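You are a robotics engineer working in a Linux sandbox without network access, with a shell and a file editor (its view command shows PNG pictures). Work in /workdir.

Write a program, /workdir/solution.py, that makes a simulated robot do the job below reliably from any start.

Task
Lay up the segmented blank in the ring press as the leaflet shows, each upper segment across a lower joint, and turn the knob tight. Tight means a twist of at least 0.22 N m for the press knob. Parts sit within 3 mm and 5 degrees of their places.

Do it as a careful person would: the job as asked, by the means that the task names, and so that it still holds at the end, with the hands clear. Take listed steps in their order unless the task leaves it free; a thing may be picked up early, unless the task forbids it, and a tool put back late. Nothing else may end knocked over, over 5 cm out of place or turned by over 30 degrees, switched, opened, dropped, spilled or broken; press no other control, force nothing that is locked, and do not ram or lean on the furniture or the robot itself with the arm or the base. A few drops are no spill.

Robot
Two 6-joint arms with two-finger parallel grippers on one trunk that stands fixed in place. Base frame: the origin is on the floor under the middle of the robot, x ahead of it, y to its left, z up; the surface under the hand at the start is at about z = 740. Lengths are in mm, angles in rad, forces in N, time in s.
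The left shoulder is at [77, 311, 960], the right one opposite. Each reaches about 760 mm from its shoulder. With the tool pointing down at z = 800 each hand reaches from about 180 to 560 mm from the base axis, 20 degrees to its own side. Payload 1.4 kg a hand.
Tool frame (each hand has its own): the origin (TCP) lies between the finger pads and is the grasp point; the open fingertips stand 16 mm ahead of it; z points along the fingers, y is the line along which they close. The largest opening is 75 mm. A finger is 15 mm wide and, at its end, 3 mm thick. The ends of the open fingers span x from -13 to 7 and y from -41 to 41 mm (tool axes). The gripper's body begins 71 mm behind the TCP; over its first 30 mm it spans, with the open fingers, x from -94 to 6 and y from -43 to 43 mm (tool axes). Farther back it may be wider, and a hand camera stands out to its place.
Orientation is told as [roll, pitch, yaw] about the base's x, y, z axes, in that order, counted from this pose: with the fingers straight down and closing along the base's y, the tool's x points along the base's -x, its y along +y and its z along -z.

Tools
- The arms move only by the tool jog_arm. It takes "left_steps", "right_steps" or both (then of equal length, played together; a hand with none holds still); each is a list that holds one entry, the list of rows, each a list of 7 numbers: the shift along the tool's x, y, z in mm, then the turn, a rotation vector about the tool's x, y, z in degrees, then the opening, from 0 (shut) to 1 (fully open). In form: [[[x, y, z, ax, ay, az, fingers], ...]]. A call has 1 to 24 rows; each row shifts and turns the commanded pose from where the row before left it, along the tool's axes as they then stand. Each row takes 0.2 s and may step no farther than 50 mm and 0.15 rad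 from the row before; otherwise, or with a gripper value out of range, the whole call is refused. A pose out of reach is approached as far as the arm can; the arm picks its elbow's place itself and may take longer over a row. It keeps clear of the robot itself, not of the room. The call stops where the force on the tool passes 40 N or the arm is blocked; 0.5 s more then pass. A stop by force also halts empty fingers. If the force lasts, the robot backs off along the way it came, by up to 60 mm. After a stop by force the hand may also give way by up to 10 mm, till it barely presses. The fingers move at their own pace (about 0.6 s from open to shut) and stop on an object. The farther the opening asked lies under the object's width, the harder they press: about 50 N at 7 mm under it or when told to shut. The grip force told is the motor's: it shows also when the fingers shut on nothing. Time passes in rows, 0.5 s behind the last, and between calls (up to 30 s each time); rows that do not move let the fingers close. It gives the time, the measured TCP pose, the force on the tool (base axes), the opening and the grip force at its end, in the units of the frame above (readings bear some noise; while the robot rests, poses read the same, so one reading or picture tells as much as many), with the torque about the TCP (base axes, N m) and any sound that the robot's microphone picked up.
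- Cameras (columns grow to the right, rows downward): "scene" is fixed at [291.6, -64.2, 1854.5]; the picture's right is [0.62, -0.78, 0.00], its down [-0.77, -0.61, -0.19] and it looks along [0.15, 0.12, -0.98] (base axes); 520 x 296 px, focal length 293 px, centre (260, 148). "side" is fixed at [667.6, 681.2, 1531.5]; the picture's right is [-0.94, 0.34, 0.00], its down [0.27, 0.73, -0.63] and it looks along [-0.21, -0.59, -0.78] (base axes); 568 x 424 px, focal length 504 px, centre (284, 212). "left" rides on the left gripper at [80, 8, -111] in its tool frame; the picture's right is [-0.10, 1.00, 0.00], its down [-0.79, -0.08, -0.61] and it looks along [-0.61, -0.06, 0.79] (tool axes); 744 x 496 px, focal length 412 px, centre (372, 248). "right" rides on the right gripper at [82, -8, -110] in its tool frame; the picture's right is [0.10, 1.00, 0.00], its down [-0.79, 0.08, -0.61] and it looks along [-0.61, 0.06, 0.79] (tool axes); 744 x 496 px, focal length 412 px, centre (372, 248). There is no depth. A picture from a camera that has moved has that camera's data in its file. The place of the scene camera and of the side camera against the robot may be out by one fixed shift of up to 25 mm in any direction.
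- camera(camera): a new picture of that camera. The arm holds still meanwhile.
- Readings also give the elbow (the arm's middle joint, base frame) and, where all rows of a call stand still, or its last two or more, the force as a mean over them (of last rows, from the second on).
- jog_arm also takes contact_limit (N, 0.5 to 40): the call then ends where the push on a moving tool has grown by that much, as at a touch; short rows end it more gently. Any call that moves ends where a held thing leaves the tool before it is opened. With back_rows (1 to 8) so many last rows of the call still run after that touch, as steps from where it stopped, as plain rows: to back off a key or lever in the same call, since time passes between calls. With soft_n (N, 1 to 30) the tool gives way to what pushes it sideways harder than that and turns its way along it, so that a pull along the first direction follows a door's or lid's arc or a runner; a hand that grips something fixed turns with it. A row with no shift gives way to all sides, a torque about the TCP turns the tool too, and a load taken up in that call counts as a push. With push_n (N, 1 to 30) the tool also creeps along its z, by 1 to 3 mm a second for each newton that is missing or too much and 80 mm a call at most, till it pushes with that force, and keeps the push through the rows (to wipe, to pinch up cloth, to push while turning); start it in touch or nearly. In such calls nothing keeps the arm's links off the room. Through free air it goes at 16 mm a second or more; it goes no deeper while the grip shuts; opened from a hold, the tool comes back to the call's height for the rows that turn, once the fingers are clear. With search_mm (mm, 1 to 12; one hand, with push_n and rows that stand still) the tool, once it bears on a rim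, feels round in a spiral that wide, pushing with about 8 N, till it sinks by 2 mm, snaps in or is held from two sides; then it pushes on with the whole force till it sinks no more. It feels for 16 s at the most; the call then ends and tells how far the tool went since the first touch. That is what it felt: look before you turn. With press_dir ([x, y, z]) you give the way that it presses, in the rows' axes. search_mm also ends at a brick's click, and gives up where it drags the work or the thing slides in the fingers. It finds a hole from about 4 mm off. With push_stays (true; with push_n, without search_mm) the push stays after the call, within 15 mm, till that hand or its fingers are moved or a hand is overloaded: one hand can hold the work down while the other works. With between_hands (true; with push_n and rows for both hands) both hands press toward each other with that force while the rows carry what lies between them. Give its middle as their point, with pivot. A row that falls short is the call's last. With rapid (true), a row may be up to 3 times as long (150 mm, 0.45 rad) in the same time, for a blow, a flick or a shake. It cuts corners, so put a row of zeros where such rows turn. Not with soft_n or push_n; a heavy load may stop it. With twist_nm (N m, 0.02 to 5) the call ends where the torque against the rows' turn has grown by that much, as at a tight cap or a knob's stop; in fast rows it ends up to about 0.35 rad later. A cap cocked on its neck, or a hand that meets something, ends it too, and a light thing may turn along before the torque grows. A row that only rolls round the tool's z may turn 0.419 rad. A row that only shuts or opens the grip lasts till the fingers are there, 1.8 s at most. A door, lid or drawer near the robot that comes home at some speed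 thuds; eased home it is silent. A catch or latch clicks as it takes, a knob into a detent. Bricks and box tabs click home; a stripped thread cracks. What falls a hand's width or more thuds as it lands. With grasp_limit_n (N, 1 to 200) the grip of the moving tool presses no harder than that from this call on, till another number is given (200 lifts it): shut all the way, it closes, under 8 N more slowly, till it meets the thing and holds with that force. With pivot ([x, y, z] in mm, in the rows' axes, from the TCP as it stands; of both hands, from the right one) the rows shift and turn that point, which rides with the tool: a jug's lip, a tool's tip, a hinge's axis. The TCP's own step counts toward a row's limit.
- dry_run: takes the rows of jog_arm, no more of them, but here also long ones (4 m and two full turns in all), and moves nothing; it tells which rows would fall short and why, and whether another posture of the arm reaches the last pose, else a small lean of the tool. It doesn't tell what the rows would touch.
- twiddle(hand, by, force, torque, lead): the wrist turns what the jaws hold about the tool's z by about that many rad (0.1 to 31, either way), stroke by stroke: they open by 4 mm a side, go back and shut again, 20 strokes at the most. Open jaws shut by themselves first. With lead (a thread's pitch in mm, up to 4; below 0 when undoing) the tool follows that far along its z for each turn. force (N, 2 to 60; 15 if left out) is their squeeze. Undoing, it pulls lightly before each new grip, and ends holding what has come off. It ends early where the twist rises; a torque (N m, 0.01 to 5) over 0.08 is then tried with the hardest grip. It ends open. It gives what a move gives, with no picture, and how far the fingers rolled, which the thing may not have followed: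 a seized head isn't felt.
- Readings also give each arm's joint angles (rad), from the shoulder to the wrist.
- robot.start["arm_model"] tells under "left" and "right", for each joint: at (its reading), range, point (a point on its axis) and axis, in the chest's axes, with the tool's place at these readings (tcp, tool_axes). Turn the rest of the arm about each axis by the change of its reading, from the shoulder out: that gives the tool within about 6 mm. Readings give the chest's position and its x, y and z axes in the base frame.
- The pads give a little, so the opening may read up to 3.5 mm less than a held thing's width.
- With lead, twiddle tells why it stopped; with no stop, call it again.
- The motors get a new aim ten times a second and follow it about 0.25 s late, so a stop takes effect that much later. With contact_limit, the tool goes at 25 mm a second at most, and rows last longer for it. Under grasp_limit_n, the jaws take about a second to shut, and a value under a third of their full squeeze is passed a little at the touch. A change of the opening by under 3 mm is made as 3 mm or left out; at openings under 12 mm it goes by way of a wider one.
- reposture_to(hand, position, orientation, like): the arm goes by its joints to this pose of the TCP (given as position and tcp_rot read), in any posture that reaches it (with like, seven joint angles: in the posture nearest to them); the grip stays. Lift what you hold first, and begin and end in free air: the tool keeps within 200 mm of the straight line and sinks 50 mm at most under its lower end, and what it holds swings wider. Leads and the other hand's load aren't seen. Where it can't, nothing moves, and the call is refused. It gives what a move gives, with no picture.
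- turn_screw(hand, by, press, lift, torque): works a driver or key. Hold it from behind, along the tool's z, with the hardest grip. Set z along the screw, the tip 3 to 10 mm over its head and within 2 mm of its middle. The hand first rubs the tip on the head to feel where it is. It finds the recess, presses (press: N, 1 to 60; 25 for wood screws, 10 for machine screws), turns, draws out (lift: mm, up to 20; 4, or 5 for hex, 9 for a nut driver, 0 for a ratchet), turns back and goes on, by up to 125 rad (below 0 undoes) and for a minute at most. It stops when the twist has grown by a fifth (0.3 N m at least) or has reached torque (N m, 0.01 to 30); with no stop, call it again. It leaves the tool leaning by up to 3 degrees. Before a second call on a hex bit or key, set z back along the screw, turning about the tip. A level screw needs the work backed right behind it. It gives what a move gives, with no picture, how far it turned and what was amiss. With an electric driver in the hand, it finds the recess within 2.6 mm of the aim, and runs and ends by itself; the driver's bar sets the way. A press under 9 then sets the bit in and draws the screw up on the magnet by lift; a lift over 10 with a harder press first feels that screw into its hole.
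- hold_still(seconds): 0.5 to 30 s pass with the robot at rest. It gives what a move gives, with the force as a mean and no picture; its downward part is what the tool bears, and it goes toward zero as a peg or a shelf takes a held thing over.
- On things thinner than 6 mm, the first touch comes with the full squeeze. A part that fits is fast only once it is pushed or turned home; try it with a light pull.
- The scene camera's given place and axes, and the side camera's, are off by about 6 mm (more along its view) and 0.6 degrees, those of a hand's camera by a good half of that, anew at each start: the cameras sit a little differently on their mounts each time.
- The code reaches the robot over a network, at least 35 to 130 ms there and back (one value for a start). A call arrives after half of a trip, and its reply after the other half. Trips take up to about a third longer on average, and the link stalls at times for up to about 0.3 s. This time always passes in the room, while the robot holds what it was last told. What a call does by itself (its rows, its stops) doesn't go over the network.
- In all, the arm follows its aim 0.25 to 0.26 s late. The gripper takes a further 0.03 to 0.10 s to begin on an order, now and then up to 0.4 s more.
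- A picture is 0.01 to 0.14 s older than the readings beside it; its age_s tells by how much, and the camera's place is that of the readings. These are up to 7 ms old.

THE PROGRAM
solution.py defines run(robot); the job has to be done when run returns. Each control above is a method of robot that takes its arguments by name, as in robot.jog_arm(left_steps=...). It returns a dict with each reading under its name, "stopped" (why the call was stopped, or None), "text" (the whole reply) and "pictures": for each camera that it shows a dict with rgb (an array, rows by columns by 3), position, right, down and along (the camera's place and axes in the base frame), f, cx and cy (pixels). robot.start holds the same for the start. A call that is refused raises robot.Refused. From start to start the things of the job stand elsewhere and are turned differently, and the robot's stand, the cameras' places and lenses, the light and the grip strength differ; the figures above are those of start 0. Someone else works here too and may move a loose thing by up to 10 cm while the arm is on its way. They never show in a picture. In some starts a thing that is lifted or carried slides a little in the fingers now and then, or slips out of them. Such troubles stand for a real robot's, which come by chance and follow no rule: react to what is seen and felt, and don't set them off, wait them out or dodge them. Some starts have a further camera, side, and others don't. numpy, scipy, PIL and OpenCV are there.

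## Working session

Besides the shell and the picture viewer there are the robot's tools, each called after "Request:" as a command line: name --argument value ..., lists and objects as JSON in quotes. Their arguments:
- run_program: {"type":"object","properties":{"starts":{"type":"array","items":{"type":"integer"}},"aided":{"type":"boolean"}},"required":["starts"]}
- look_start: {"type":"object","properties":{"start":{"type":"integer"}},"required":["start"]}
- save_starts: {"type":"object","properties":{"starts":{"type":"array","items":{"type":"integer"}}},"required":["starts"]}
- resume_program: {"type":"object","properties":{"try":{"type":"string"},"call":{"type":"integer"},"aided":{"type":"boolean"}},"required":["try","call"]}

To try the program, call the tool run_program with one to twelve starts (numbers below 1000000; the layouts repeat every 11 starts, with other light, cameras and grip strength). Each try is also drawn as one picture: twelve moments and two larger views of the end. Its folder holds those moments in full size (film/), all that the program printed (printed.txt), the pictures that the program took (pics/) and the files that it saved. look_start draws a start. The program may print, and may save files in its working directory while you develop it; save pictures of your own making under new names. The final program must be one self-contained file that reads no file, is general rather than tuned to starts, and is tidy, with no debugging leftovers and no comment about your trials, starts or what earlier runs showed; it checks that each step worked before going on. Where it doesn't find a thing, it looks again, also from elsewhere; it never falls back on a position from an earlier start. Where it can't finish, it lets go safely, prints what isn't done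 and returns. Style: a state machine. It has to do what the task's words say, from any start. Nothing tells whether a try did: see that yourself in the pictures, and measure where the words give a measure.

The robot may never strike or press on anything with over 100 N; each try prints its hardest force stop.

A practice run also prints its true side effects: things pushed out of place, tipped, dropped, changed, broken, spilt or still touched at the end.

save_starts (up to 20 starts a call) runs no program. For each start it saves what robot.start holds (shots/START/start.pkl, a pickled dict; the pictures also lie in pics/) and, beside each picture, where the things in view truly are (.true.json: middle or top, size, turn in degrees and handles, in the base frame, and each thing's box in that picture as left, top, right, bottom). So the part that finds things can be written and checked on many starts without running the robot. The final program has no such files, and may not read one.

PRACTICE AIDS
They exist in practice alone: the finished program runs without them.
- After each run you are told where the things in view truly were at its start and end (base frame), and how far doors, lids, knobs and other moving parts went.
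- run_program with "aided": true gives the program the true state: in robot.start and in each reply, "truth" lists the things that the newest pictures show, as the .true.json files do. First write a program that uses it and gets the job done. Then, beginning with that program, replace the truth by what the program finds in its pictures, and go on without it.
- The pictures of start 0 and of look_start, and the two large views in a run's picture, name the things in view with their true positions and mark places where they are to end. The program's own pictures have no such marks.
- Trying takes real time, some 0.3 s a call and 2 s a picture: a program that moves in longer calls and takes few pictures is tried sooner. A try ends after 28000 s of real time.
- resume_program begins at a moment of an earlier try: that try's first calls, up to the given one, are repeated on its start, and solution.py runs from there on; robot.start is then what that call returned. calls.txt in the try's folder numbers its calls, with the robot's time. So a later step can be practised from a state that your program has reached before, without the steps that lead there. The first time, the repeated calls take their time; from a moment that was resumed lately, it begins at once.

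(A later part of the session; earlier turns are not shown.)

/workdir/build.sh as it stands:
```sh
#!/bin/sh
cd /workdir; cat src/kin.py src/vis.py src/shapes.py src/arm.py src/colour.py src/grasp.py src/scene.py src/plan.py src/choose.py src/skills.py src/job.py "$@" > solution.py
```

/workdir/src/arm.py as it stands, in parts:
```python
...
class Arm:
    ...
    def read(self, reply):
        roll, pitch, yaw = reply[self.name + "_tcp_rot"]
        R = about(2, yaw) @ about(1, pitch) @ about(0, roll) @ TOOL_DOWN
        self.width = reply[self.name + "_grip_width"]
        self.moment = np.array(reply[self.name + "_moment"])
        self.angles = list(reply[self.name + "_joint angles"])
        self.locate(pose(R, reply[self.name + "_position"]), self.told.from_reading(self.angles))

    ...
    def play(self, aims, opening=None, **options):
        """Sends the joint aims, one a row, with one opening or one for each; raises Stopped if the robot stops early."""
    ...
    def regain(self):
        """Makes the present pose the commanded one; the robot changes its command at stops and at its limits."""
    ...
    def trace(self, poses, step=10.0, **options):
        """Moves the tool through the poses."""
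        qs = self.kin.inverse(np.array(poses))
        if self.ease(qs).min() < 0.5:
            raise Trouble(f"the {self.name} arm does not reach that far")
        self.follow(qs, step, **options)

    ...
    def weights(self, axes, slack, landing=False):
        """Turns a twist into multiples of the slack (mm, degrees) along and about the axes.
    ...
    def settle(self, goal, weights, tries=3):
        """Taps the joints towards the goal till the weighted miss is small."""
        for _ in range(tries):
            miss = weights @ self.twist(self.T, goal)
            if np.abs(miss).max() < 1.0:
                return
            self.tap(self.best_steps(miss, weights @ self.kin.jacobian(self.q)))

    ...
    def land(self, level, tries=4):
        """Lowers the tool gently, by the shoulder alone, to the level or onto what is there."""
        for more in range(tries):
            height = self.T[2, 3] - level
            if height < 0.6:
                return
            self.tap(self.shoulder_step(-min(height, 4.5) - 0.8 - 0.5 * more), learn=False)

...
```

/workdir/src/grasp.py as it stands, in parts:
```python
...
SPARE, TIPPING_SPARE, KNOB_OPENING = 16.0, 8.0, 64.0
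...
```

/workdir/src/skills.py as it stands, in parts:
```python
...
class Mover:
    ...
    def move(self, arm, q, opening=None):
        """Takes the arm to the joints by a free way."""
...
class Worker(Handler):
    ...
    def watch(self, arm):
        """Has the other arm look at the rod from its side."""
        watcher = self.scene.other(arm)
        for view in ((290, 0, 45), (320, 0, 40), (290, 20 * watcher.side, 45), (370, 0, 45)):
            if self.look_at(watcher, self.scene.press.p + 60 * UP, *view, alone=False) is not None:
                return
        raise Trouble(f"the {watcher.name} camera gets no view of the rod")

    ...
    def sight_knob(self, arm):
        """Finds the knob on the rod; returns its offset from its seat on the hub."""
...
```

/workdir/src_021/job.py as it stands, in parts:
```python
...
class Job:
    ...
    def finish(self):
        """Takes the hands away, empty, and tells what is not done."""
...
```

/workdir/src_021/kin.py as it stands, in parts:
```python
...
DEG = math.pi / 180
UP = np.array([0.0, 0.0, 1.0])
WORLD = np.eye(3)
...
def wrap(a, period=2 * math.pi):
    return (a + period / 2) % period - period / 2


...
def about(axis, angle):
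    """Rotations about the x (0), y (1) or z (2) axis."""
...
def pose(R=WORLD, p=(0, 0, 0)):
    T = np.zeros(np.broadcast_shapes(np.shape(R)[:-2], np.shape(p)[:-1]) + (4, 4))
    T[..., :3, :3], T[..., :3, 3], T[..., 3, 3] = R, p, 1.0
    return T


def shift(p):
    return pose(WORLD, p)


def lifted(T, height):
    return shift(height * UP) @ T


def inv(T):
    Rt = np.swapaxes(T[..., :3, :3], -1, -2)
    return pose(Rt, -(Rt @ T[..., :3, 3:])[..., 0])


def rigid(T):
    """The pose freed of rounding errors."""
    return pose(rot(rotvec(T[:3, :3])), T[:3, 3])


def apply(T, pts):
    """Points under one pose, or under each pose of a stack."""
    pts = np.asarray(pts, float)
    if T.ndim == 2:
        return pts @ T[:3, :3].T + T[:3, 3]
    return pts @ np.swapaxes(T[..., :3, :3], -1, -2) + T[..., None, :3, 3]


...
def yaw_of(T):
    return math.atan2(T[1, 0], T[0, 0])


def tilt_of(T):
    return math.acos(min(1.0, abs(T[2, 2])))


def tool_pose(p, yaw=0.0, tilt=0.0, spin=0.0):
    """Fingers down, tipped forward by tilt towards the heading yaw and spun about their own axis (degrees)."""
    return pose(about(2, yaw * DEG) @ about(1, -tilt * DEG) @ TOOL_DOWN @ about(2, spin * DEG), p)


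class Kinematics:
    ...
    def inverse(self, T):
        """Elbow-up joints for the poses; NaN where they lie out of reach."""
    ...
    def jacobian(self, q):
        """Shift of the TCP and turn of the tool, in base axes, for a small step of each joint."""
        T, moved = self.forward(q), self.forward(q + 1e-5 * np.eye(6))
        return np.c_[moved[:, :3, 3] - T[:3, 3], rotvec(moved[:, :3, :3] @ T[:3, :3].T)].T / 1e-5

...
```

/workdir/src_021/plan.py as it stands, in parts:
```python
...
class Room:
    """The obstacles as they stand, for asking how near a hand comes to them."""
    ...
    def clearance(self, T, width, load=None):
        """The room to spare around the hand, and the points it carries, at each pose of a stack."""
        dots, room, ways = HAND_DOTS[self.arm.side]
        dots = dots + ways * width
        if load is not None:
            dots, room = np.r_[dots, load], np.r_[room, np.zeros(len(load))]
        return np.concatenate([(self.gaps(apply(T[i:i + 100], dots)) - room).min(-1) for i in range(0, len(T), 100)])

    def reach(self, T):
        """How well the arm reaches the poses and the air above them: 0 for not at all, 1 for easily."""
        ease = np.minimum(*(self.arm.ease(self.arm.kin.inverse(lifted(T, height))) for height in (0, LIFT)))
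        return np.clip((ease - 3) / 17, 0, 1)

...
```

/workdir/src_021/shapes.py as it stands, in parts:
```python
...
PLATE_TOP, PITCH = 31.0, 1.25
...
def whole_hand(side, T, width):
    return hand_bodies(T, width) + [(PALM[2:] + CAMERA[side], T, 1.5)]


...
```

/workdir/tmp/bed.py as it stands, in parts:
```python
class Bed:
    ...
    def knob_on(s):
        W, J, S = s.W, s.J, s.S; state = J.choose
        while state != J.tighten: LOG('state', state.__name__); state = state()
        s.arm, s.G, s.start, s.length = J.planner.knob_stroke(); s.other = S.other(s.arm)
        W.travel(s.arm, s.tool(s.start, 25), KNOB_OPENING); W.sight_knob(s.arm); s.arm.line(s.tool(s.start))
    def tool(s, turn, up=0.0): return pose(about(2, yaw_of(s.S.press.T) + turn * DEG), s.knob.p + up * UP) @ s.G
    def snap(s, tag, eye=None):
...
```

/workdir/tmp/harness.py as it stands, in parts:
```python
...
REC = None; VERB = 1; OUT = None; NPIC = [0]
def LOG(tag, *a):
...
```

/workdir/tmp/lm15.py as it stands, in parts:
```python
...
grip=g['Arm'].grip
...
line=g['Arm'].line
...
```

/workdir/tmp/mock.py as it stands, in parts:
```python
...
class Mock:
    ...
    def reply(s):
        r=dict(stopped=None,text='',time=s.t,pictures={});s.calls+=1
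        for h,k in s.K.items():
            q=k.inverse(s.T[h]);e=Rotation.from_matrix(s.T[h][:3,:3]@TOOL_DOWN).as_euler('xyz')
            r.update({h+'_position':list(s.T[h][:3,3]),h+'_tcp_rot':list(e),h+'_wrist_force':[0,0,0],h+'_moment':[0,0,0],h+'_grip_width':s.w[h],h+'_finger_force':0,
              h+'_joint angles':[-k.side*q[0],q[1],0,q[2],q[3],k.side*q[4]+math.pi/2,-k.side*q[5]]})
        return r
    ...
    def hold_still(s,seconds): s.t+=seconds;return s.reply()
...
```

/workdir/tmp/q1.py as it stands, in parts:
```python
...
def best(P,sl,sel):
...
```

```bash
cd /workdir && cat src/scene.py
```

```text
# --------------------------------------------------------------------------- what stands where

class Kind:
    """A sort of thing: shape, grasps, colour, number, the radii of its patch in a picture, and the ways it lies."""

    def __init__(self, name, shape, grasps, material, number, radii, yaws, sides=()):
        self.name, self.shape, self.grasps = name, shape, grasps
        self.material, self.number, self.radii = material, number, radii
        self.upright = about(2, np.array(yaws) * DEG)
        self.rests = np.concatenate([self.upright] + [about(2, np.array(turns) * DEG) @ R for R, turns in sides])


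SEGMENT_SIDES = [(about(0, -90 * DEG), range(0, 180, 15)), (about(0, 90 * DEG), range(0, 180, 15)),
                 (about(1, 90 * DEG) @ about(2, MITRE), range(0, 360, 20))]
SEGMENT_ASKEW = np.concatenate([about(2, np.arange(0, 360, 20) * DEG) @ about(1, math.acos(1 - k / 50)) @ about(2, 2.4 * k)
                                for k in range(51)])
WALNUT = Kind("walnut segment", SEGMENT, SEGMENT_GRASPS, "walnut", 8, (7.5, 30), range(0, 360, 15), SEGMENT_SIDES)
MAPLE = Kind("maple segment", SEGMENT, SEGMENT_GRASPS, "pale", 4, (6.5, 26), range(0, 360, 15), SEGMENT_SIDES)
PADAUK = Kind("padauk segment", SEGMENT, SEGMENT_GRASPS, "padauk", 4, (6.5, 30), range(0, 360, 15), SEGMENT_SIDES)
TOP_PLATE = Kind("plate", PLATE, PLATE_GRASPS, "pale", 1, (18, 75), [0])
STAR_KNOB = Kind("knob", KNOB, KNOB_GRASPS, "black", 1, (7, 26), range(0, 60, 15),
                 [(about(0, 27 * DEG), range(0, 360, 30))])
RING_PRESS = Kind("press", PRESS, ROD_GRASPS, "pale", 1, (24, 100), (0, 22))
PARTS = [TOP_PLATE, PADAUK, WALNUT, MAPLE, STAR_KNOB]


class Seat:
    """The place of a part in the press's frame, and how far it is under the rod's end; layers count from the trough up."""

    def __init__(self, kind, layer, degrees=0.0):
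        self.kind, self.layer = kind, layer
        if kind.shape is SEGMENT:
            self.T = pose(about(2, degrees * DEG)) @ pose(about(2, -90 * DEG), (RING_RADIUS, 0, BED + THICK * (layer + 0.5)))
        else:
            self.T = shift((BED + 2 * THICK + PLATE_TOP * (layer - 2)) * UP)
        self.travel = ROD_TOP - self.T[2, 3]

    def near(self, along=0.0, out=0.0, up=0.0, tip=0.0, end=0.0):
        """A pose beside the seat, with the outer edge raised by tip and the right end lowered by end (degrees)."""
        return self.T @ pose(about(0, tip * DEG) @ about(1, end * DEG), (along, out, up))

    def adjoins(self, other):
        return other is not self and other.layer == self.layer and norm(other.T[:3, 3] - self.T[:3, 3]) < 45


# The leaflet's steps; angles count anticlockwise from the side of the press that is farthest from the robot.
LEAFLET = [[Seat(WALNUT, 0, 0)], [Seat(WALNUT, 0, a) for a in (45, 90, 135)],
           [Seat(WALNUT, 0, a) for a in (180, 225, 270, 315)],
           [Seat(MAPLE, 1, 22.5 + a) for a in (0, 90, 180, 270)],
           [Seat(PADAUK, 1, 67.5 + a) for a in (0, 90, 180, 270)],
           [Seat(TOP_PLATE, 2)], [Seat(STAR_KNOB, 3)]]


class Thing:
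    """A thing with its pose, the trust in that pose, and its seat in the press once it is laid."""

    def __init__(self, kind, T, trust=0.0):
        self.kind, self.shape, self.T, self.trust = kind, kind.shape, T, trust
        self.seat = None
        self.failures = 0

    @property
    def p(self):
        return self.T[:3, 3]

    @property
    def body(self):
        return self.shape.solids, self.T, 0.5

    @property
    def upright(self):
        return self.T[2, 2] > 0.8

    @property
    def grasps(self):
        return EDGEWISE_GRASPS if self.shape is SEGMENT and not self.upright else self.kind.grasps

    @property
    def stance(self):
        """The frame of its grasps: a segment is taken by its faces if it lies on edge, and level if it leans in the press."""
        if self.grasps is EDGEWISE_GRASPS:
            across = self.T[:3, 2]
            along = unit(np.cross(across, UP))
            return pose(np.c_[along, across, np.cross(along, across)], self.p)
        if self.shape is SEGMENT and self.p[2] > MAT_Z + 18 and self.T[2, 2] > 0.93:
            return pose(about(2, yaw_of(self.T)), self.p)
        return self.T

    @property
    def in_stance(self):
        """Its pose in that frame once the fingers have squared it up."""
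        return inv(self.stance) @ self.T if self.grasps is EDGEWISE_GRASPS else np.eye(4)


class Scene:
    """The arms, the press with what is laid in it, the loose parts and the furniture around them."""

    def __init__(self, robot):
        self.arms = [Arm(robot, "left"), Arm(robot, "right")]
        self.press, self.things, self.first_sighting = None, [], None
        self.home = pose(WORLD, (570, 0, MAT_Z))
        self.given = self.home
        self.grid = np.mgrid[250:751:25, -550:551:25, 0:1].reshape(3, -1).T.astype(float)
        self.unseen = np.ones(len(self.grid))

    @property
    def spots(self):
        """Points all over the part of the table where things may lie."""
        return self.grid + (0, self.home[1, 3], MAT_Z + 10)

    @property
    def loose(self):
        held = [arm.held for arm in self.arms]
        return [t for t in self.things if t.seat is None and t not in held]

    @property
    def laid(self):
        return [t for t in self.things if t.seat is not None]

    @property
    def strays(self):
        """The things that lie on the press, but not in a seat."""
        return [t for t in self.loose if norm((t.p - self.press.p)[:2]) < 92]

    def open_seats(self, seats):
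        taken = [t.seat for t in self.things]
        return [seat for seat in seats if seat not in taken]

    def next_seats(self):
        """The seats that may be filled now; the lower ring grows from its ends, so that only its last gap is tight."""
        seats = next(filter(None, map(self.open_seats, LEAFLET)), [])
        return [s for s in seats if s.layer == 0 and any(s.adjoins(t.seat) for t in self.laid)] or seats

    def seats_for(self, stray, seats):
        """Of the seats, the one that is nearest to the stray, unless another stray is in its way."""
        places = np.array([apply(self.press.T, seat.T[:3, 3]) for seat in seats])
        nearest = norm(places - stray.p).argmin()
        return [] if any(norm(t.p - places[nearest]) < 34 for t in self.strays if t is not stray) else [seats[nearest]]

    def forget(self, things):
        self.things = [t for t in self.things if t not in things]

    def the(self, kind):
        return next(t for t in self.things if t.kind is kind)

    def other(self, arm):
        return self.arms[arm is self.arms[0]]

    def on_mat(self, pts, margin=0.0):
        return (np.abs(pts[..., :2] - self.home[:2, 3]) < MAT_HALF - margin).all(-1)

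    def ground(self, pts):
        return np.where(self.on_mat(pts), MAT_Z, TABLE_Z)

    def bodies(self, *left_out):
        return [t.body for t in [self.press] + self.things if t is not None and t not in left_out]

    def view(self, arm, picture):
        other = self.other(arm)
        return View(picture, arm.T @ arm.mount, hand_bodies(arm.T, arm.width) + whole_hand(other.side, other.T, other.width))

    def look(self, arm):
        return self.view(arm, arm.picture())

    def move_press(self, T):
        for thing in self.laid:
            thing.T = rigid(T @ inv(self.press.T) @ thing.T)
        self.press.T = rigid(T)

    def sight_press(self, view):
        """The best fit of the press, sought where it was and at the broad pale patches of the view."""
        others, best = self.bodies(self.press), Fit(self.home)
        for start in self.press_guesses(view):
            middle = start[:3, 3]
            ray, reach = unit(middle - view.eye), int(32 * view.scale_at(middle))
            turns = [rot(ray * roll * DEG) @ about(2, yaw * DEG) for roll in (0, -4, 4) for yaw in (0, -7, 7)]
            guesses = [pose(R @ start[:3, :3], middle + ray * depth) for R in turns for depth in (0, -14, 14)]
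            fit = search(view, PRESS, guesses, reach, (30, 30, 20, 4, 4, 8), others, keep=5)
            for _ in range(2):
                if 0.3 < fit.quality < 0.76:
                    guesses = [shift(ray * depth) @ fit.T for depth in (0, -4, 4, -9, 9)]
                    fit = search(view, PRESS, guesses, reach // 3, (30, 30, 20, 4, 4, 8), others, keep=5)
            best = max(best, fit, key=lambda fit: fit.quality)
            if best.quality > 0.7:
                break
        return best

    def press_guesses(self, view):
        if self.press is not None:
            yield from self.press.T @ pose(RING_PRESS.rests)
        colours = self.colours(view)
        for spot in colours.patches(RING_PRESS.material, colours.free, RING_PRESS.radii)[:3]:
            yield from pose(RING_PRESS.rests, (*spot[:2], MAT_Z))

    def colours(self, view):
        return Colours(view, self.on_mat, self.on_table)

    def on_table(self, pts):
        x, y = pts[..., 0] - self.home[0, 3], np.abs(pts[..., 1] - self.home[1, 3])
        return (x > -380) & (x < 192) & (y < 600)

    def may_lie(self, pts):
        """Whether the points are on the table and off the boards at its sides."""
        boards = (pts[..., 0] > self.home[0, 3] - 75) & (np.abs(pts[..., 1] - self.home[1, 3]) > 452)
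        return self.on_table(pts) & ~boards

    def in_sight(self, view, thing):
        """The share of a thing that the view should show."""
        return view.sees(apply(thing.T, thing.shape.corners), self.bodies(thing)).mean()

    def hover(self, shape, T):
        """How far above the mat or the table a shape is."""
        pts = apply(T, shape.dots)
        return (pts[..., 2] - self.ground(pts)).min(-1)

    def lying(self, kind, spot):
        """The poses in which the kind may lie at the spot, leaning ones too at the mat's edge."""
        turns, beyond = [kind.rests], np.abs(spot[:2] - self.home[:2, 3]) - MAT_HALF
        if abs(beyond.max()) < kind.shape.radius:
            outward = WORLD[beyond.argmax()] * np.sign(spot - self.home[:3, 3])
            turns += [rot(np.cross(UP, outward) * lean * DEG) @ kind.upright for lean in (12, 23)]
        T = pose(np.concatenate(turns), spot)
        return shift(-self.hover(kind.shape, T)[:, None] * UP) @ T

    def identify(self, colours, open_pixels, kind, spot, others):
        """The best fit of the kind to the patch of colour at the spot."""
        view, shape, best = colours.view, kind.shape, Fit(None)
        for T in colours.matches(kind.material, open_pixels, shape, self.lying(kind, spot))[:8]:
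            ray = T[:3, 3] - view.eye
            T = shift(-ray / ray[2] * self.hover(shape, T)) @ T
            fit = refine(view, shape, T, (9, 9, 1.2, 3, 3, 15), others, reaches=(9, 7, 5, 4, 3, 2.2, 1.6, 1.6))
            fit.quality *= min(1.0, fit.seen / 0.65) / (1 + (self.hover(shape, fit.T) / 12) ** 2)
            if fit.quality > best.quality:
                inside, around = colours.shares(kind.material, open_pixels, (shape.solids, fit.T, 0))
                fit.quality *= min(1.0, inside / 0.55) * min(1.0, 1.3 - around)
                best = max(best, fit, key=lambda fit: fit.quality)
        return best

    def detect_seated(self, colours):
        """The segments that lie in or near the seats that are next to be filled."""
        view, fixed, found = colours.view, self.bodies(*self.strays), []
        open_pixels = colours.free & ~view.mask([t.body for t in self.laid if t.seat.layer], 2)
        for seat in next(filter(None, map(self.open_seats, LEAFLET[:5])), []):
            guesses = [self.press.T @ turned(seat.near(up=up), turn) for up in (0, 4) for turn in (0, -10, 10)]
            if colours.shares(seat.kind.material, open_pixels, (SEGMENT.solids, guesses[0], 0))[0] > 0.5:
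                fit = search(view, SEGMENT, guesses, int(8 * view.scale_at(self.press.p)), (6, 6, 3, 8, 8, 10), fixed)
                if fit.quality * min(1.0, fit.seen / 0.55) > 0.55:
                    found.append(Thing(seat.kind, fit.T, fit.quality))
        return found

    def detect(self, colours):
        """The loose things that a view shows."""
        view, found = colours.view, self.detect_seated(colours)
        fixed = self.bodies(*self.loose)
        for kind in PARTS:
            bodies = fixed + [thing.body for thing in found]
            open_pixels = colours.free & ~view.mask(bodies, 4)
            for spot in colours.patches(kind.material, open_pixels, kind.radii)[:12]:
                if open_pixels[tuple(np.round(view.project(spot)).astype(int)[::-1])]:
                    fit = self.identify(colours, open_pixels, kind, spot, bodies)
                    if fit.quality > 0.48 and self.may_lie(fit.T[:3, 3]) and self.gap(kind.shape, fit.T, fixed) > -7:
                        found.append(Thing(kind, fit.T, fit.quality - norm(spot - view.eye) / 2500))
                        bodies = bodies + [found[-1].body]
                        open_pixels = open_pixels & ~view.mask(bodies[-1:], 4)
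        return found

    def detect_askew(self, colours, kind):
        """A segment of the kind that lies anyhow, on the press or against other things; or None."""
        view, known = colours.view, self.bodies()
        alike = view.mask([t.body for t in self.things if t.kind.material == kind.material], 3)
        coloured = colours.masks[kind.material] & ~alike
        if kind.material == RING_PRESS.material:
            coloured &= ~colours.plain(view.mask([self.press.body], 3) & ~view.mask(self.bodies(self.press)))
            open_pixels = colours.free & (coloured | ~view.mask(known, 3))
        else:
            open_pixels = colours.free & (coloured | ~view.mask(self.bodies(self.press), 3))
        best = Fit(None)
        for spot in colours.patches(kind.material, open_pixels, (4.5, 30))[:3]:
            ray = (spot - view.eye) / (spot - view.eye)[2]
            poses = colours.matches(kind.material, open_pixels, SEGMENT, pose(SEGMENT_ASKEW, spot + 14 * ray))[:70]
            guesses = [shift(rise * (T[:3, 3] - view.eye) / (T[2, 3] - view.eye[2])) @ T for T in poses for rise in (-12, 0, 14, 30)]
            guesses = [T for T in guesses if -7 < self.gap(SEGMENT, T, known) < 9]
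            if guesses:
                fit = search(view, SEGMENT, guesses, 7, (10, 10, 10, 12, 12, 12), known, keep=14)
                fit = max(fit, refine(view, SEGMENT, fit.T, (10, 10, 10, 12, 12, 12), known), key=lambda fit: fit.quality)
                inside = colours.shares(kind.material, open_pixels, (SEGMENT.solids, fit.T, 0))[0]
                fit.quality *= min(1.0, fit.seen / 0.55) * min(1.0, inside / 0.6)
                fit.quality /= 1 + (self.gap(SEGMENT, fit.T, known) / 14) ** 2
                best = max(best, fit, key=lambda fit: fit.quality)
        if best.quality < 0.5 or not self.may_lie(best.T[:3, 3]):
            return None
        return Thing(kind, best.T if best.T[2, 2] > 0 else best.T @ pose(about(1, math.pi)), best.quality - 0.15)

    def gap(self, shape, T, bodies):
        """How far a shape is from the ground or the nearest of the bodies; below zero if it reaches into one."""
        pts = apply(T, shape.dots)
        near = [(s, inv(B)) for solids, B, _ in bodies if norm(B[:3, 3] - T[:3, 3]) < 150 for s in solids]
        return min([self.hover(shape, T)] + [s.distance(apply(back, pts)).min() for s, back in near])

    def take_stock(self, view, thorough=False):
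        """Brings the loose things up to date with a view: better poses, new things and things that are gone."""
        colours = self.colours(view)
        around = self.spots[:, None] + circle(28, 4, 0)
        shown = view.sees(around.reshape(-1, 3), [self.press.body]).reshape(-1, 4).all(1)
        self.unseen *= np.where(shown, np.clip((norm(self.spots - view.eye) - 330) / 300, 0.1, 1.0), 1.0)
        for thing in self.loose:
            if norm(thing.p - view.eye) < 500 and self.in_sight(view, thing) > 0.7:
                if colours.shares(thing.kind.material, colours.free, thing.body)[0] < 0.25:
                    self.things.remove(thing)
        for new in self.detect(colours):
            old = [t for t in self.loose if norm(t.p - new.p) < (25 if t.kind is new.kind else 15)]
            if all(t.trust < new.trust for t in old):
                new.failures = max([t.failures for t in old], default=0)
                self.things = [t for t in self.things if t not in old] + [new]
        for kind in PARTS:
            while sum(t.kind is kind for t in self.things) > kind.number:
                self.things.remove(min((t for t in self.loose if t.kind is kind), key=lambda t: t.trust))
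        for kind in self.missing():
            if thorough and kind.shape is SEGMENT:
                self.things += filter(None, [self.detect_askew(colours, kind)])

    def least_seen(self, near):
        """The spot around which the most table has not been seen well, spots near the given one coming first."""
        spots = self.spots
        wanted = self.unseen * (norm(spots - self.press.p) > 90) * self.may_lie(spots)
        close = norm(spots[:, None] - spots) < 90
        best = (close @ wanted / (250 + norm(spots - near))).argmax()
        self.unseen[close[best]] *= 0.5
        return spots[best]

    def missing(self):
        return [kind for kind in PARTS if sum(t.kind is kind for t in self.things) < kind.number]


def find_mount(arm, picture):
    """The true place of the hand's camera, from the outline of the open fingers."""
    view = View(picture, arm.nominal_mount)
    guesses = [shift(arm.nominal_mount[:3, 2] * depth) for depth in (-8, -4, 0, 4, 8)]
    fit = search(view, finger_outline(arm.width), guesses, 24, (4, 4, 4, 0.3, 0.3, 0.3))
    return Fit(inv(fit.T) @ arm.nominal_mount, fit.quality)


def squared_up(T, yaw=0.0):
    """Of the eight poses in which the press looks the same, the one that is turned most nearly by the yaw."""
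    return T @ pose(about(2, wrap(yaw_of(T) - yaw, 2 * MITRE) + yaw - yaw_of(T)))


def calibrate(arms, sightings):
    """Sets the arms' errors so that all sightings (arm, joints, press in the camera's frame) agree.

    Returns the pose of the press and how far (mm) each sighting still is from it.
    """
    def press_at(x):
        return pose(about(2, x[22] * DEG), (x[20], x[21], MAT_Z))

    def residuals(x):
        for arm, scores in zip(arms, x[:20].reshape(2, 10)):
            arm.set_errors(arm.USUAL_ERRORS + scores * arm.ERROR_SPREAD)
        misses = [difference(press_at(x), arm.kin.forward(joints + arm.bend(joints)) @ arm.mount @ seen)
                  for arm, joints, seen in sightings]
        return np.r_[(np.array(misses) / [1.0, 1.0, 0.7, 0.22 * DEG, 0.22 * DEG, 0.35 * DEG]).ravel(), x[:20]]

    arm, joints, seen = sightings[0]
    first = arm.kin.forward(joints) @ arm.mount @ seen
    best = least_squares(residuals, np.r_[np.zeros(20), first[:2, 3], yaw_of(first) / DEG], loss="soft_l1", f_scale=2.0)
    return press_at(best.x), norm(residuals(best.x)[:-20].reshape(-1, 6)[:, :3])
```

```bash
cd /workdir && cat > tmp/e18.py <<'EOF'


def run(robot):
    B = Bed(robot); W, S = B.W, B.S
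    B.knob_on(); a, o = B.arm, B.other; LOG('SPIN plan', a.name, B.start, B.length, tilt_of(B.G) / DEG)
    def whirl(degrees, pace, hold=38.5, **options):
        knob = B.knob; before, T0, q0 = knob.T, a.T, a.q; degrees = min(degrees, B.turn - B.start + B.length + 8)
        n = int(degrees / pace + 1.9); w = np.minimum(np.minimum(np.arange(n) + 1, n - np.arange(n)) * 0.5, 1.0); at = np.cumsum(w) / w.sum() * degrees
        path = a.kin.inverse(pose(about(2, -at * DEG), knob.p) @ shift(-knob.p) @ T0)
        moves = np.diff(path, axis=0, prepend=[q0]); ways = np.sign(moves) * (np.abs(moves) > 0.03 * DEG)
        aims = path + ways * np.where(ways > 0, a.lead[1], a.lead[0]); t0 = REC.t
        try: a.play([*aims, aims[-1], path[-1]], [hold] * n + [52, 52], rapid=True, **options)
        except Stopped as e: LOG('STOP', e); a.grip(52)
        T = rigid(a.T @ inv(T0) @ before); done, moved = -wrap(yaw_of(T) - yaw_of(before)) / DEG, (T - before)[:3, 3]
        knob.T = pose(about(2, yaw_of(T) + 9 * DEG), before[:3, 3] - done * PITCH / 360 * UP); B.turn -= done
        LOG('SPIN', pace, hold, n, REC.t - t0, round(done), moved, a.width)
        a.trace([B.tool(t, B.up) for t in np.linspace(B.turn, B.start, 12)[1:]], 48)
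    def aim():
        offset = W.sight_knob(a); turn = B.start - (B.start + 20 - offset[5] / DEG) % 60 + 20
        B.turn, B.up = B.start + wrap(yaw_of(a.T @ inv(B.G)) - yaw_of(B.tool(B.start) @ inv(B.G))) / DEG, 2.0
        if abs(turn - B.turn) > 20: a.line(B.tool(turn, 2)); B.turn = turn
        LOG('HEIGHT', offset, round(turn - B.turn), (a.T - B.tool(B.turn, 2))[:3, 3])
        a.settle(B.tool(B.turn, 2), a.weights(WORLD, (2.5, 2.5, 2.5, 5, 5, 8)), 1)
        return offset[2]
    a.grip(52)
    for n in range(16):
        if aim() < 1.3: break
        whirl(128, 22)
    W.watch(a); B.snap('base')
    for n in range(3):
        whirl(128, 22); B.snap('whirl'); h = aim()
    # a loose grip at rest
    a.grip(37.0); REC.hold_still(seconds=4); a.grip(52); B.snap('rest 5 s')
    # the same with the other hand on the plate
    hands = [b for t in range(0, B.length + 1, 30) for b in whole_hand(a.side, B.tool(B.start - t, 2), 52)]
    room = Room(S, o, [B.plate], hands); best = (-1e9,)
    for ang, turn, tilt, spin in itertools.product(range(0, 360, 20), (-40, -20, 0, 20, 40), (25, 40, 55), (0,)):
        spot = S.press.p + (52 * math.cos(ang * DEG), 52 * math.sin(ang * DEG), 64.5)
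        T = tool_pose((0, 0, 0), math.degrees(math.atan2(*(spot - o.kin.base)[1::-1])) + turn, tilt, spin)
        low = apply(T, [(x, 0, 16.5) for x in (-6.5, 6.5)]); T = shift(spot - low[low[:, 2].argmin()]) @ T
        r = room.reach(T[None])[0]
        if r > .3: best = max(best, (room.clearance(lifted(T, 20)[None], 0.0)[0] + 5 * r, ang, turn, tilt, T), key=lambda b: b[0])
    LOG('SNAP press pose', best[:4]); T = best[4]
    W.move(o, o.kin.inverse(lifted(T, 40)), 0.0); o.regain(); o.line(lifted(T, 4), 8); o.land(T[2, 3] - 4, 3); LOG('SNAP touch', (o.T - T)[:3, 3])
    q = o.q; lead = (o.kin.jacobian(q)[:3] / 1000).T @ (-8 * UP) / np.array([80, 80, 80, 10, 10, 10.])
    o.play([q + 0.5 * lead, q + lead, q + lead]); LOG('SNAP force', REC.reply[o.name + '_wrist_force'])
    aim(); a.grip(37.0); REC.hold_still(seconds=9); a.grip(52)
    o.play([q + 0.5 * lead, q, q]); o.line(lifted(T, 40)); o.regain(); W.watch(a); B.snap('pressed, rest 10 s')
    for n in range(4):
        if aim() < -0.85: break
        whirl(128, 22); B.snap('whirl')
    a.grip(KNOB_OPENING); B.J.finish()
EOF
./build.sh tmp/harness.py tmp/bed.py tmp/e18.py && cat tmp/lm15.py | head -40 && timeout 500 python3 tmp/lm15.py 15 2>&1 | tail -30 | cut -c1-200
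```

```text
import sys;sys.path.insert(0,'/workdir/tmp')
import mock,os,pickle,numpy as np
os.makedirs('/tmp/mock/x',exist_ok=True);os.chdir('/tmp/mock/x');open('log.txt','w')
g={};exec(compile(open('/workdir/solution.py').read(),'solution.py','exec'),g);m=mock.Mock(6)
Fit=g['Fit'];g['search']=lambda v,s,gs,*a,**k:Fit(gs[0],.9,1.);g['refine']=lambda v,s,T,*a,**k:Fit(T,.9,1.);g['find_mount']=lambda a,p:Fit(a.mount)
L0=g['LOG'];g['LOG']=lambda t,*a:None if a and isinstance(a[0],g['View']) else L0(t,*a)
grip=g['Arm'].grip
def gr(a,o):
    grip(a,o)
    if o==0: a.width=35.5
g['Arm'].grip=gr
line=g['Arm'].line
g['Arm'].line=lambda a,T,step=10.: None if step==3 else line(a,T,step)
if sys.argv[1]=='15':
    D=pickle.load(open('/workdir/runs/021_start28/state678.pkl','rb'));m.start=D['start'];m.start=dict(m.start,time=5)
    for h,d in zip(('left','right'),D['arms']): m.T[h]=d['command'];m.M[h]=d['told_mount']
else:
    def cal(W):
        n=6;S=W.scene;off,P=pickle.load(open(f'/workdir/tmp/off{n}.pkl','rb'));S.press=g['Thing'](g['RING_PRESS'],P);S.given=S.home=P;K={k.name:k for k in g['PARTS']}
        S.things=[g['Thing'](K[k],T,t) for k,T,t in pickle.load(open(f'/workdir/tmp/scene{n}.pkl','rb'))];return True
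    g['Mover'].calibrate=cal;g['Scene'].take_stock=lambda s,v,thorough=False:None
g['run'](m);print(m.calls,m.pics,m.t)
Not done: the work took too many steps. Not laid: nothing. The knob is not known to be tight.
48 20 114.00000000000003
```

```bash
cd /workdir && grep -E "SNAP|SPIN|HEIGHT|STOP" /tmp/mock/x/log.txt | cut -c1-160 | head -30
```

```text
[703 40s] SPIN plan left 30 120 27.00
[705 41s] HEIGHT [ -0.    0.    0.3   0.1  -0.2 -28.5] 2 [-0.  0. -2.]
[709 47s] SNAP base 0.90 [505.2  55.5] 0.31 9:0.1,0.4 10:0.2,0.8 11:0.3,1.3 12:-0.8,-0.2 13:-1.8,0.3 14:0.3,0.7 15:0.6,0.7 16:-0.9,0.9
[710 49s] SPIN 22 38.50 7 2.40 128 [-0.  0. -0.] 52.00
[712 54s] SNAP whirl 0.90 [505.2  55.5] 0.31 9:0.1,0.4 10:0.2,0.8 11:0.3,1.3 12:-0.8,-0.2 13:-1.8,0.3 14:0.3,0.7 15:0.6,0.7 16:-0.9,0.9
[713 54s] HEIGHT [   0.     0.    -0.2   -0.    -0.  -147.5] 3 [-0.  0. -0.]
[714 56s] SPIN 22 38.50 7 2.40 128 [-0.  0. -0.] 52.00
[716 61s] SNAP whirl 0.90 [505.2  55.5] 0.31 9:0.1,0.4 10:0.2,0.8 11:0.3,1.3 12:-0.8,-0.2 13:-1.8,0.3 14:0.3,0.7 15:0.6,0.7 16:-0.9,0.9
[717 61s] HEIGHT [ 0.   0.  -0.6  0.   0.  93.5] 4 [-0.  0. -0.]
[718 64s] SPIN 22 38.50 7 2.40 128 [-0.  0. -0.] 52.00
[720 69s] SNAP whirl 0.90 [505.2  55.5] 0.31 9:0.1,0.4 10:0.2,0.8 11:0.3,1.3 12:-0.8,-0.2 13:-1.8,0.3 14:0.3,0.7 15:0.6,0.7 16:-0.9,0.9
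[721 69s] HEIGHT [  0.    0.   -1.1   0.    0.  -25.5] 5 [-0.  0. -0.]
[725 75s] SNAP rest 5 s 0.90 [505.2  55.5] 0.31 9:0.1,0.4 10:0.2,0.8 11:0.3,1.3 12:-0.8,-0.2 13:-1.8,0.3 14:0.3,0.7 15:0.6,0.7 16:-0.9,0.9
[725 75s] SNAP press pose (np.float64(-3.454453542456008), 240, 20, 55)
[730 83s] SNAP touch [-2.2 -1.3 -5.3]
[731 84s] SNAP force [0, 0, 0]
[732 84s] HEIGHT [  0.    0.   -1.1   0.    0.  -25.5] 5 [-0.  0. -0.]
[741 103s] SNAP pressed, rest 10 s 0.90 [505.2  55.5] 0.31 9:0.1,0.4 10:0.2,0.8 11:0.3,1.3 12:-0.8,-0.2 13:-1.8,0.3 14:0.3,0.7 15:0.6,0.7 16:-0.9,0.9
[742 103s] HEIGHT [  0.    0.   -1.1   0.    0.  -25.5] 5 [-0.  0. -0.]
```

```bash
cd /workdir && python3 - <<'EOF'
s=open('tmp/e18.py').read()
s=s.replace("for t in range(0, B.length + 1, 30) for b in whole_hand(a.side, B.tool(B.start - t, 2), 52)]","for b in whole_hand(a.side, a.T, 52)]")
s=s.replace("    aim(); a.grip(37.0); REC.hold_still(seconds=9)","    a.grip(37.0); REC.hold_still(seconds=9)")
open('tmp/e18.py','w').write(s)
EOF
./build.sh tmp/harness.py tmp/bed.py tmp/e18.py && timeout 500 python3 tmp/lm15.py 15 2>&1 | tail -3 | cut -c1-200; grep -E "press pose" /tmp/mock/x/log.txt | cut -c1-160; cat src/shapes.py | sed -n 1,200p | grep -n -A14 "def whole_hand"
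```

```text
Not done: the work took too many steps. Not laid: nothing. The knob is not known to be tight.
48 19 114.00000000000003
[725 75s] SNAP press pose (np.float64(-3.457421909848449), 240, 20, 55)
87:def whole_hand(side, T, width):
88-    return hand_bodies(T, width) + [(PALM[2:] + CAMERA[side], T, 1.5)]
89-
90-
91-def finger_outline(width):
92-    """The edges of the open fingers that stand out against the room."""
93-    marks = np.array([(5.71, 0.27, 17.76), (-6.98, -0.47, 14.82), (-48.45, 1.98, -31.71),
94-                      (6.55, 2.66, 15.92), (6.59, 7.37, -10.69), (6.86, 22.89, -48.5)]) + [0, width / 2, 0]
95-    ends = marks[[(0, 1), (1, 2), (3, 4), (4, 5), (0, 3)], :]
96-    ends = ends + (ends[:, ::-1] - ends) * 0.08
97-    return Shape([], [ends, ends * [1, -1, 1]])
```

Request:
resume_program --try "021_start28" --call 678

```text
start 28: the program crashed; ended at 1313 s after 100 calls; force stops 0; side effects: none; picture: runs/027_start28/film.png
truly, at the start (base frame, mm): ring press middle [570.0, 50.0, 796.0], turned -90.0 degrees; walnut segment middle [432.0, -53.0, 760.0], turned 119.0 degrees; walnut segment middle [455.0, 205.0, 760.0], turned -90.0 degrees; walnut segment middle [369.0, 340.0, 751.0], turned 147.0 degrees; walnut segment middle [403.0, 448.0, 757.0], turned 128.0 degrees; walnut segment middle [428.0, 130.0, 760.0], turned -31.0 degrees; walnut segment middle [357.0, 35.0, 751.0], turned -109.0 degrees; walnut segment middle [434.0, -214.0, 760.0], turned 118.0 degrees; walnut segment middle [493.0, -369.0, 755.0], turned 21.0 degrees; maple segment middle [714.0, 235.0, 760.0], turned -118.0 degrees; maple segment middle [620.0, 257.0, 760.0], turned 149.0 degrees; maple segment middle [544.0, 280.0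, 760.0], turned -27.0 degrees; maple segment middle [579.0, 347.0, 760.0], turned -97.0 degrees; padauk segment middle [671.0, -130.0, 760.0], turned 88.0 degrees; padauk segment middle [706.0, 47.0, 760.0], turned 164.0 degrees; padauk segment middle [527.0, -153.0, 760.0], turned -101.0 degrees
truly, at the end (base frame, mm): ring press middle [487.0, 60.0, 796.0], turned -103.0 degrees; walnut segment middle [444.0, 32.0, 772.0], turned 122.0 degrees; walnut segment middle [531.0, 88.0, 772.0], turned -58.0 degrees; walnut segment middle [437.0, 72.0, 772.0], turned 77.0 degrees; walnut segment middle [460.0, 104.0, 772.0], turned 32.0 degrees; walnut segment middle [499.0, 111.0, 772.0], turned -13.0 degrees; walnut segment middle [515.0, 16.0, 772.0], turned -148.0 degrees; walnut segment middle [476.0, 9.0, 772.0], turned 167.0 degrees; maple segment middle [435.0, 49.0, 794.0], turned 100.0 degrees; maple segment middle [479.0, 111.0, 794.0], turned 9.0 degrees; maple segment middle [496.0, 8.0, 794.0], turned -170.0 degrees; padauk segment middle [519.0, 102.0, 794.0], turned -37.0 degrees; padauk segment middle [445.0, 89.0, 794.0], turned 54.0 degrees; padauk segment middle [530.0, 29.0, 794.0], turned -126.0 degrees; padauk segment middle [457.0, 16.0, 794.0], turned 145.0 degrees; press plate middle [487.0, 60.0, 820.0], turned 104.0 degrees
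Traceback (most recent call last):
  File "solution.py", line 2653, in run
    W.move(o, o.kin.inverse(lifted(T, 40)), 0.0); o.regain(); o.line(lifted(T, 4), 8); o.land(T[2, 3] - 4, 3); LOG('SNAP touch', (o.T - T)[:3, 3])
    ~~~~~~^^^^^^^^^^^^^^^^^^^^^^^^^^^^^^^^^^^^^^
  File "solution.py", line 1652, in move
    arm.follow(self.room(arm).way(q, max(arm.width, opening or 0.0), load), opening=opening, corners=True)
               ~~~~~~~~~~~~~~~~~~^^^^^^^^^^^^^^^^^^^^^^^^^^^^^^^^^^^^^^^^^
  File "solution.py", line 1348, in way
    raise Trouble(f"no free way for the {self.arm.name} arm")
<run_path>.Trouble: no free way for the right arm
```

```bash
cd /workdir; grep -E "SNAP|SPIN|HEIGHT|STOP" runs/027_start28/log.txt | cut -c1-200
```

```text
[704 1128s] SPIN plan left 30 120 33.00
[706 1129s] HEIGHT [  1.    1.3   4.7   0.1  -0.2 -27.7] 2 [ 1.2 -0.1 -2.9]
[708 1133s] SPIN 22 38.50 7 2.60 128 [-0.3  0.1  0.3] 52.10
[711 1139s] HEIGHT [   0.7    1.1    4.5    0.3   -0.1 -133.4] 17 [ 0.8 -0.4  0.1]
[712 1142s] SPIN 22 38.50 7 2.80 128 [ 0.  -0.   0.4] 52.10
[716 1154s] HEIGHT [  0.3   1.2   4.1  -0.2  -0.2 114.9] 0 [-1.1 -0.3 -1.7]
[717 1157s] SPIN 22 38.50 6 2.40 93 [0.3 0.3 2. ] 51.70
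[719 1162s] HEIGHT [ 0.3  1.1  3.9 -0.1 -0.2 46.5] 16 [-0.1  1.  -0.2]
[720 1165s] SPIN 22 38.50 7 2.80 128 [-1.   0.9  0.2] 51.90
[724 1177s] HEIGHT [  0.4   1.2   3.4   0.1  -0.2 -62.3] 0 [-0.7 -1.  -1.1]
[725 1179s] SPIN 22 38.50 6 2.20 95 [ 2.   0.5 -1. ] 51.50
[729 1192s] HEIGHT [   0.2    1.1    3.3    0.3   -0.1 -124.6] 0 [-0.3 -0.8 -0.6]
[730 1194s] SPIN 22 38.50 6 2.30 93 [0.3 1.3 0.7] 52.10
[732 1199s] HEIGHT [  0.3   1.    3.   -0.3  -0.1 162.1] 12 [-1.1  0.6 -0.2]
[733 1202s] SPIN 22 38.50 7 2.90 128 [-1.6  0.4 -1.1] 52.40
[737 1215s] HEIGHT [ 0.4  1.2  2.6 -0.1 -0.2 50.3] 0 [-0.3 -0.1 -1. ]
[738 1217s] SPIN 22 38.50 5 2.10 88 [0.5 1.9 0.2] 52.10
[740 1222s] HEIGHT [  0.4   1.1   2.4   0.   -0.2 -18.1] 12 [ 0.1  1.5 -0.5]
[741 1225s] SPIN 22 38.50 7 3.00 128 [-1.2  1.6 -1.2] 52.40
[745 1238s] HEIGHT [   0.5    1.3    1.9    0.3   -0.1 -129.5] 0 [-0.3  0.5 -1.2]
[746 1240s] SPIN 22 38.50 5 2.10 88 [-0.   1.2 -1.9] 52.10
[748 1246s] HEIGHT [  0.4   1.    1.8  -0.4  -0.  167.2] 17 [-1.   1.  -1.9]
[749 1248s] SPIN 22 38.50 7 2.60 127 [-0.3 -0.6 -1.2] 52.20
[752 1259s] HEIGHT [ 0.5  1.1  1.3 -0.1 -0.2 60.7] 0 [-0.5  0.6 -0.8]
[753 1261s] SPIN 22 38.50 6 2.30 98 [-0.3  1.7 -0.9] 51.90
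[755 1267s] HEIGHT [  0.3   1.1   1.1   0.   -0.2 -16.7] 13 [-0.7  1.2 -1.2]
[759 1272s] SNAP base 0.87 [495.9  56.2] -8.01 11:-0.8,1.1 12:-0.4,0.8 14:0.3,-0.7 15:-0.5,1.3
[760 1275s] SPIN 22 38.50 7 2.90 128 [-3.1 -0.6 -1.6] 52.10
[762 1280s] SNAP whirl 0.86 [489.5  58.3] -12.74 11:-1.5,1.1 12:-0.5,0.8 15:-1.0,1.3
[764 1285s] HEIGHT [   0.5    1.3    0.6   -0.    -0.  -112.3] 0 [-0.5  0.7 -2. ]
[765 1287s] STOP the left arm stopped: stopped in row 6 (left hand): the held thing left the tool; the commanded pose is now the measured one
[766 1288s] SPIN 22 38.50 6 3.40 96 [-3.  -7.3 -4.5] 51.90
[768 1293s] SNAP whirl 0.87 [490.6  59.5] -13.00 11:-1.7,1.1 12:-0.5,0.9 15:-1.3,1.2
[770 1298s] HEIGHT [   0.4    1.     0.5   -0.    -0.  -171. ] 0 [ 0.8  0.3 -0.1]
[771 1300s] SPIN 22 38.50 6 2.40 105 [ 0.5  1.7 -1.1] 51.70
[773 1306s] SNAP whirl 0.86 [491.   59.4] -13.12 11:-2.1,1.0 12:-0.4,0.9 15:-1.3,1.1
[774 1306s] HEIGHT [  0.3   0.7   0.3   0.    0.  108.6] 17 [-1.6  0.4 -0.3]
[778 1313s] SNAP rest 5 s 0.88 [490.8  59.6] -13.12 11:-2.9,1.3 12:-0.4,1.0 15:-1.5,1.5
[778 1313s] SNAP press pose (np.float64(-1.850935947996395), 280, 40, 55)
```

```bash
cd /workdir && for r in 023 024 025; do echo == $r; grep -E "SNAP|HEIGHT" runs/${r}_start28/log.txt | cut -c1-150 | awk 'NR%1==0' | tail -32; done
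```

```text
== 023
== 024
[708 1134s] SNAP begin 0.88 [505.4  57.8] -0.91 11:-0.1,1.6 12:-0.7,0.3 14:-0.0,0.5 15:0.0,1.0
[710 1137s] HEIGHT [  0.4   0.3   4.8   0.    0.  -26.1]
[718 1154s] HEIGHT [   0.4    0.3    4.4   -0.    -0.  -143.4]
[725 1172s] HEIGHT [ 0.4  0.3  3.9  0.   0.  96.4]
[732 1186s] HEIGHT [  0.3   0.2   3.5   0.    0.  -22.2]
[739 1201s] HEIGHT [   0.4    0.3    3.1   -0.    -0.  -140. ]
[747 1218s] HEIGHT [ 0.4  0.3  2.7  0.   0.  99. ]
[755 1235s] HEIGHT [  0.3   0.2   2.3   0.    0.  -20.7]
[762 1250s] HEIGHT [   0.2    0.1    2.    -0.    -0.  -138.8]
[768 1264s] SNAP high light 0.87 [505.5  57.6] -1.57 11:-0.0,1.6 12:-0.7,0.1 14:-0.1,0.6 15:-0.3,0.8
[772 1274s] HEIGHT [  0.5   0.3   1.4   0.    0.  103.2]
== 025
[708 1133s] SNAP begin 0.85 [505.6  60.7] -2.92 11:-0.0,1.9 12:-0.6,0.0 14:0.1,0.9 15:0.2,1.1
[710 1136s] HEIGHT [  1.1   0.5   4.7   0.    0.  -24.1]
[717 1151s] HEIGHT [   1.     0.3    4.4   -0.    -0.  -144. ]
[725 1168s] HEIGHT [ 1.1  0.4  3.9  0.   0.  97.9]
[732 1184s] HEIGHT [  1.    0.3   3.6   0.    0.  -20.4]
[739 1200s] HEIGHT [   1.1    0.3    3.1   -0.    -0.  -139.5]
[748 1219s] HEIGHT [  1.    0.2   2.7   0.    0.  100.5]
[756 1237s] HEIGHT [  0.9   0.2   2.4   0.    0.  -18.8]
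[765 1256s] HEIGHT [   1.1    0.2    1.9   -0.    -0.  -138.2]
[771 1270s] SNAP high light 0.89 [502.6  61.6] -4.85 11:-0.0,1.8 12:-0.1,0.1 14:-0.1,0.9 15:0.4,0.9
[774 1278s] HEIGHT [  1.    0.2   1.5   0.    0.  103.9]
[779 1290s] SNAP high light 0.88 [502.5  61.5] -4.90 11:0.0,1.8 12:0.1,0.0 14:-0.2,0.9 15:0.2,1.0
[781 1292s] HEIGHT [ 1.   0.1  1.2  0.   0.  34.6]
[787 1305s] SNAP high light 0.89 [501.1  62.9] -6.01 11:-0.5,1.8 12:0.2,0.0 14:-0.2,0.2 15:0.1,1.0
[790 1309s] HEIGHT [  1.1   0.2   0.7   0.    0.  -84.2]
[796 1322s] SNAP high light 0.87 [499.9  63.9] -6.95 11:-0.9,2.3 12:0.2,0.0 14:-0.6,0.4 15:0.0,1.0
[799 1326s] HEIGHT [  1.    0.2   0.3   0.    0.  157.9]
[805 1340s] SNAP high light 0.84 [497.7  67.2] -9.71 11:-1.7,2.7 12:-0.1,0.1 14:-0.6,-1.0 15:-0.0,1.3
[809 1346s] HEIGHT [ 1.2  0.3 -0.2  0.   0.  39.8]
[811 1348s] SNAP gripped 0.87 [497.8  67.1] -9.71 11:-1.8,2.8 12:-0.2,-0.1 14:-0.7,-0.5 15:0.1,1.2
[813 1359s] SNAP held 10 s 0.86 [497.8  67.2] -9.71 11:-3.1,3.6 12:-0.2,-0.0 14:-0.6,2.2 15:-0.6,1.9
[816 1365s] SNAP plain cw 0.85 [497.7  67.2] -9.66 11:-3.9,4.4 12:-0.1,-0.0 14:-0.5,2.2 15:-0.7,2.5
[818 1370s] SNAP plain ccw 0.85 [497.8  67.3] -9.70 11:-4.5,4.9 12:-0.1,0.0 14:-0.4,1.9 15:-0.9,2.9
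[826 1383s] SNAP pull cw 0.87 [500.4  75. ] -15.26 11:-5.3,5.8 12:0.1,0.2 14:-0.7,2.0 15:-1.1,3.7
[828 1388s] SNAP pull ccw 0.32 [489.  71.] -15.76
[837 1407s] SNAP push cw 0.51 [488.7  66.8] -10.38 11:-5.9,7.0 12:-0.2,-0.2 14:-0.6,3.6 15:-3.5,5.6
[839 1412s] SNAP push ccw 0.84 [492.7  72.3] -5.20 11:-6.6,8.1 12:0.1,0.1 14:-0.9,6.1 15:-3.3,4.7
[847 1429s] SNAP fast cw 0.84 [492.7  72.4] -5.22 11:-7.3,8.7 12:0.2,0.2 14:-1.4,6.5 15:-1.7,5.1
[849 1434s] SNAP fast ccw 0.84 [492.7  72.4] -5.15 11:-7.8,9.1 12:0.3,0.1 14:-1.8,7.0 15:-1.2,5.3
[859 1457s] SNAP slow cw 0.85 [492.8  72.3] -5.22 11:-8.6,10.2 12:0.4,0.1 14:-2.7,7.7 15:-1.2,5.8
[862 1468s] SNAP slow ccw 0.84 [493.   72.4] -5.21 11:-9.0,10.9 12:0.5,0.1 14:-3.3,9.4 15:-1.2,6.0
```

```bash
cd /workdir && sed -n 1,200p src/kin.py | grep -n -A12 "def tool_pose" && cat tmp/rp.py && python3 - <<'EOF'
s=open('tmp/e18.py').read()
s=s.replace("itertools.product(range(0, 360, 20), (-40, -20, 0, 20, 40), (25, 40, 55), (0,))","itertools.product(range(220, 380, 20), (-20, 0, 20, 40), (35, 45, 55), (0, -45, 45, -90, 90))")
s=s.replace("(52 * math.cos(ang * DEG), 52 * math.sin(ang * DEG), 64.5)","(57 * math.cos(ang * DEG), 57 * math.sin(ang * DEG), 64.5)")
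s=s.replace("ang, turn, tilt, T)","ang, turn, (tilt, spin), T)")
s=s.replace("for b in whole_hand(a.side, a.T, 52)]","for t in range(0, B.length + 1, 30) for b in whole_hand(a.side, B.tool(B.start - t, 2), 52)]")
open('tmp/e18.py','w').write(s)
EOF
./build.sh tmp/harness.py tmp/bed.py tmp/e18.py && timeout 500 python3 tmp/lm15.py 15 2>&1 | tail -3 | cut -c1-200; grep -E "press pose" /tmp/mock/x/log.txt | cut -c1-160
```

```text
106:def tool_pose(p, yaw=0.0, tilt=0.0, spin=0.0):
107-    """Fingers down, tipped forward by tilt towards the heading yaw and spun about their own axis (degrees)."""
108-    return pose(about(2, yaw * DEG) @ about(1, -tilt * DEG) @ TOOL_DOWN @ about(2, spin * DEG), p)
109-
110-
111-class Kinematics:
112-    """One arm; its joints are azimuth, shoulder, elbow, wrist pitch, wrist lean and roll."""
113-    SHOULDER, UPPER, FORE, WRIST, STRAIGHT = 20.0, 264.0, 252.2, 74.0, 0.240
114-    TCP = np.array([44.0, 0.0, 166.3])
115-    LOW = np.array([-2.5, -1.535, 0.33, -1.535, -1.535, -2.059])
116-    HIGH = np.array([2.5, 2.059, 3.054, 1.535, 1.535, 2.059])
117-
118-    def __init__(self, side):
import sys;sys.path.insert(0,'/workdir/tmp')
from dev import *
use('kin','vis','shapes','arm','colour','grasp','scene','plan','choose','skills','job')
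exec(open('/workdir/tmp/harness.py').read())
def LOG(*a): pass
class R0:
    Refused=Exception
    def __init__(s,st): s.start=st
def state(run,k):
    f=f'/workdir/runs/{run}/state{k}.pkl';return begin(R0(pickle.load(open(f,'rb'))['start']),f)
def states(run): return sorted(int(os.path.basename(f)[5:-4]) for f in glob.glob(f'/workdir/runs/{run}/state*.pkl'))
def view_of(W,run,k,width=0.0):
    name,f=callpics(run)[k];pic=load_pic(f);S=W.scene;a=S.arms[name=='right'];o=S.other(a)
    a.joints=a.told.inverse(camera_pose(pic)@inv(a.told_mount));a.width=width
    o.joints=o.kin.inverse(tool_pose((290,470*o.side,950),35*o.side,10))
    return S.view(a,pic)
def nm(t): return '%s(%d,%d)'%(t.kind.name[:3],*t.p[:2])
def draw(im,view,things,sc=1,col=(0,255,0)):
    for t in things:
        o=Outline(view,t.shape,t.T,[],4.0)
        if len(o): dots(im,o.seen_at(t.T)[0],sc,col)
    return im
  File "solution.py", line 1348, in way
    raise Trouble(f"no free way for the {self.arm.name} arm")
Trouble: no free way for the right arm
[725 75s] SNAP press pose (np.float64(27.56448871973616), 240, 40, (55, 90))
```

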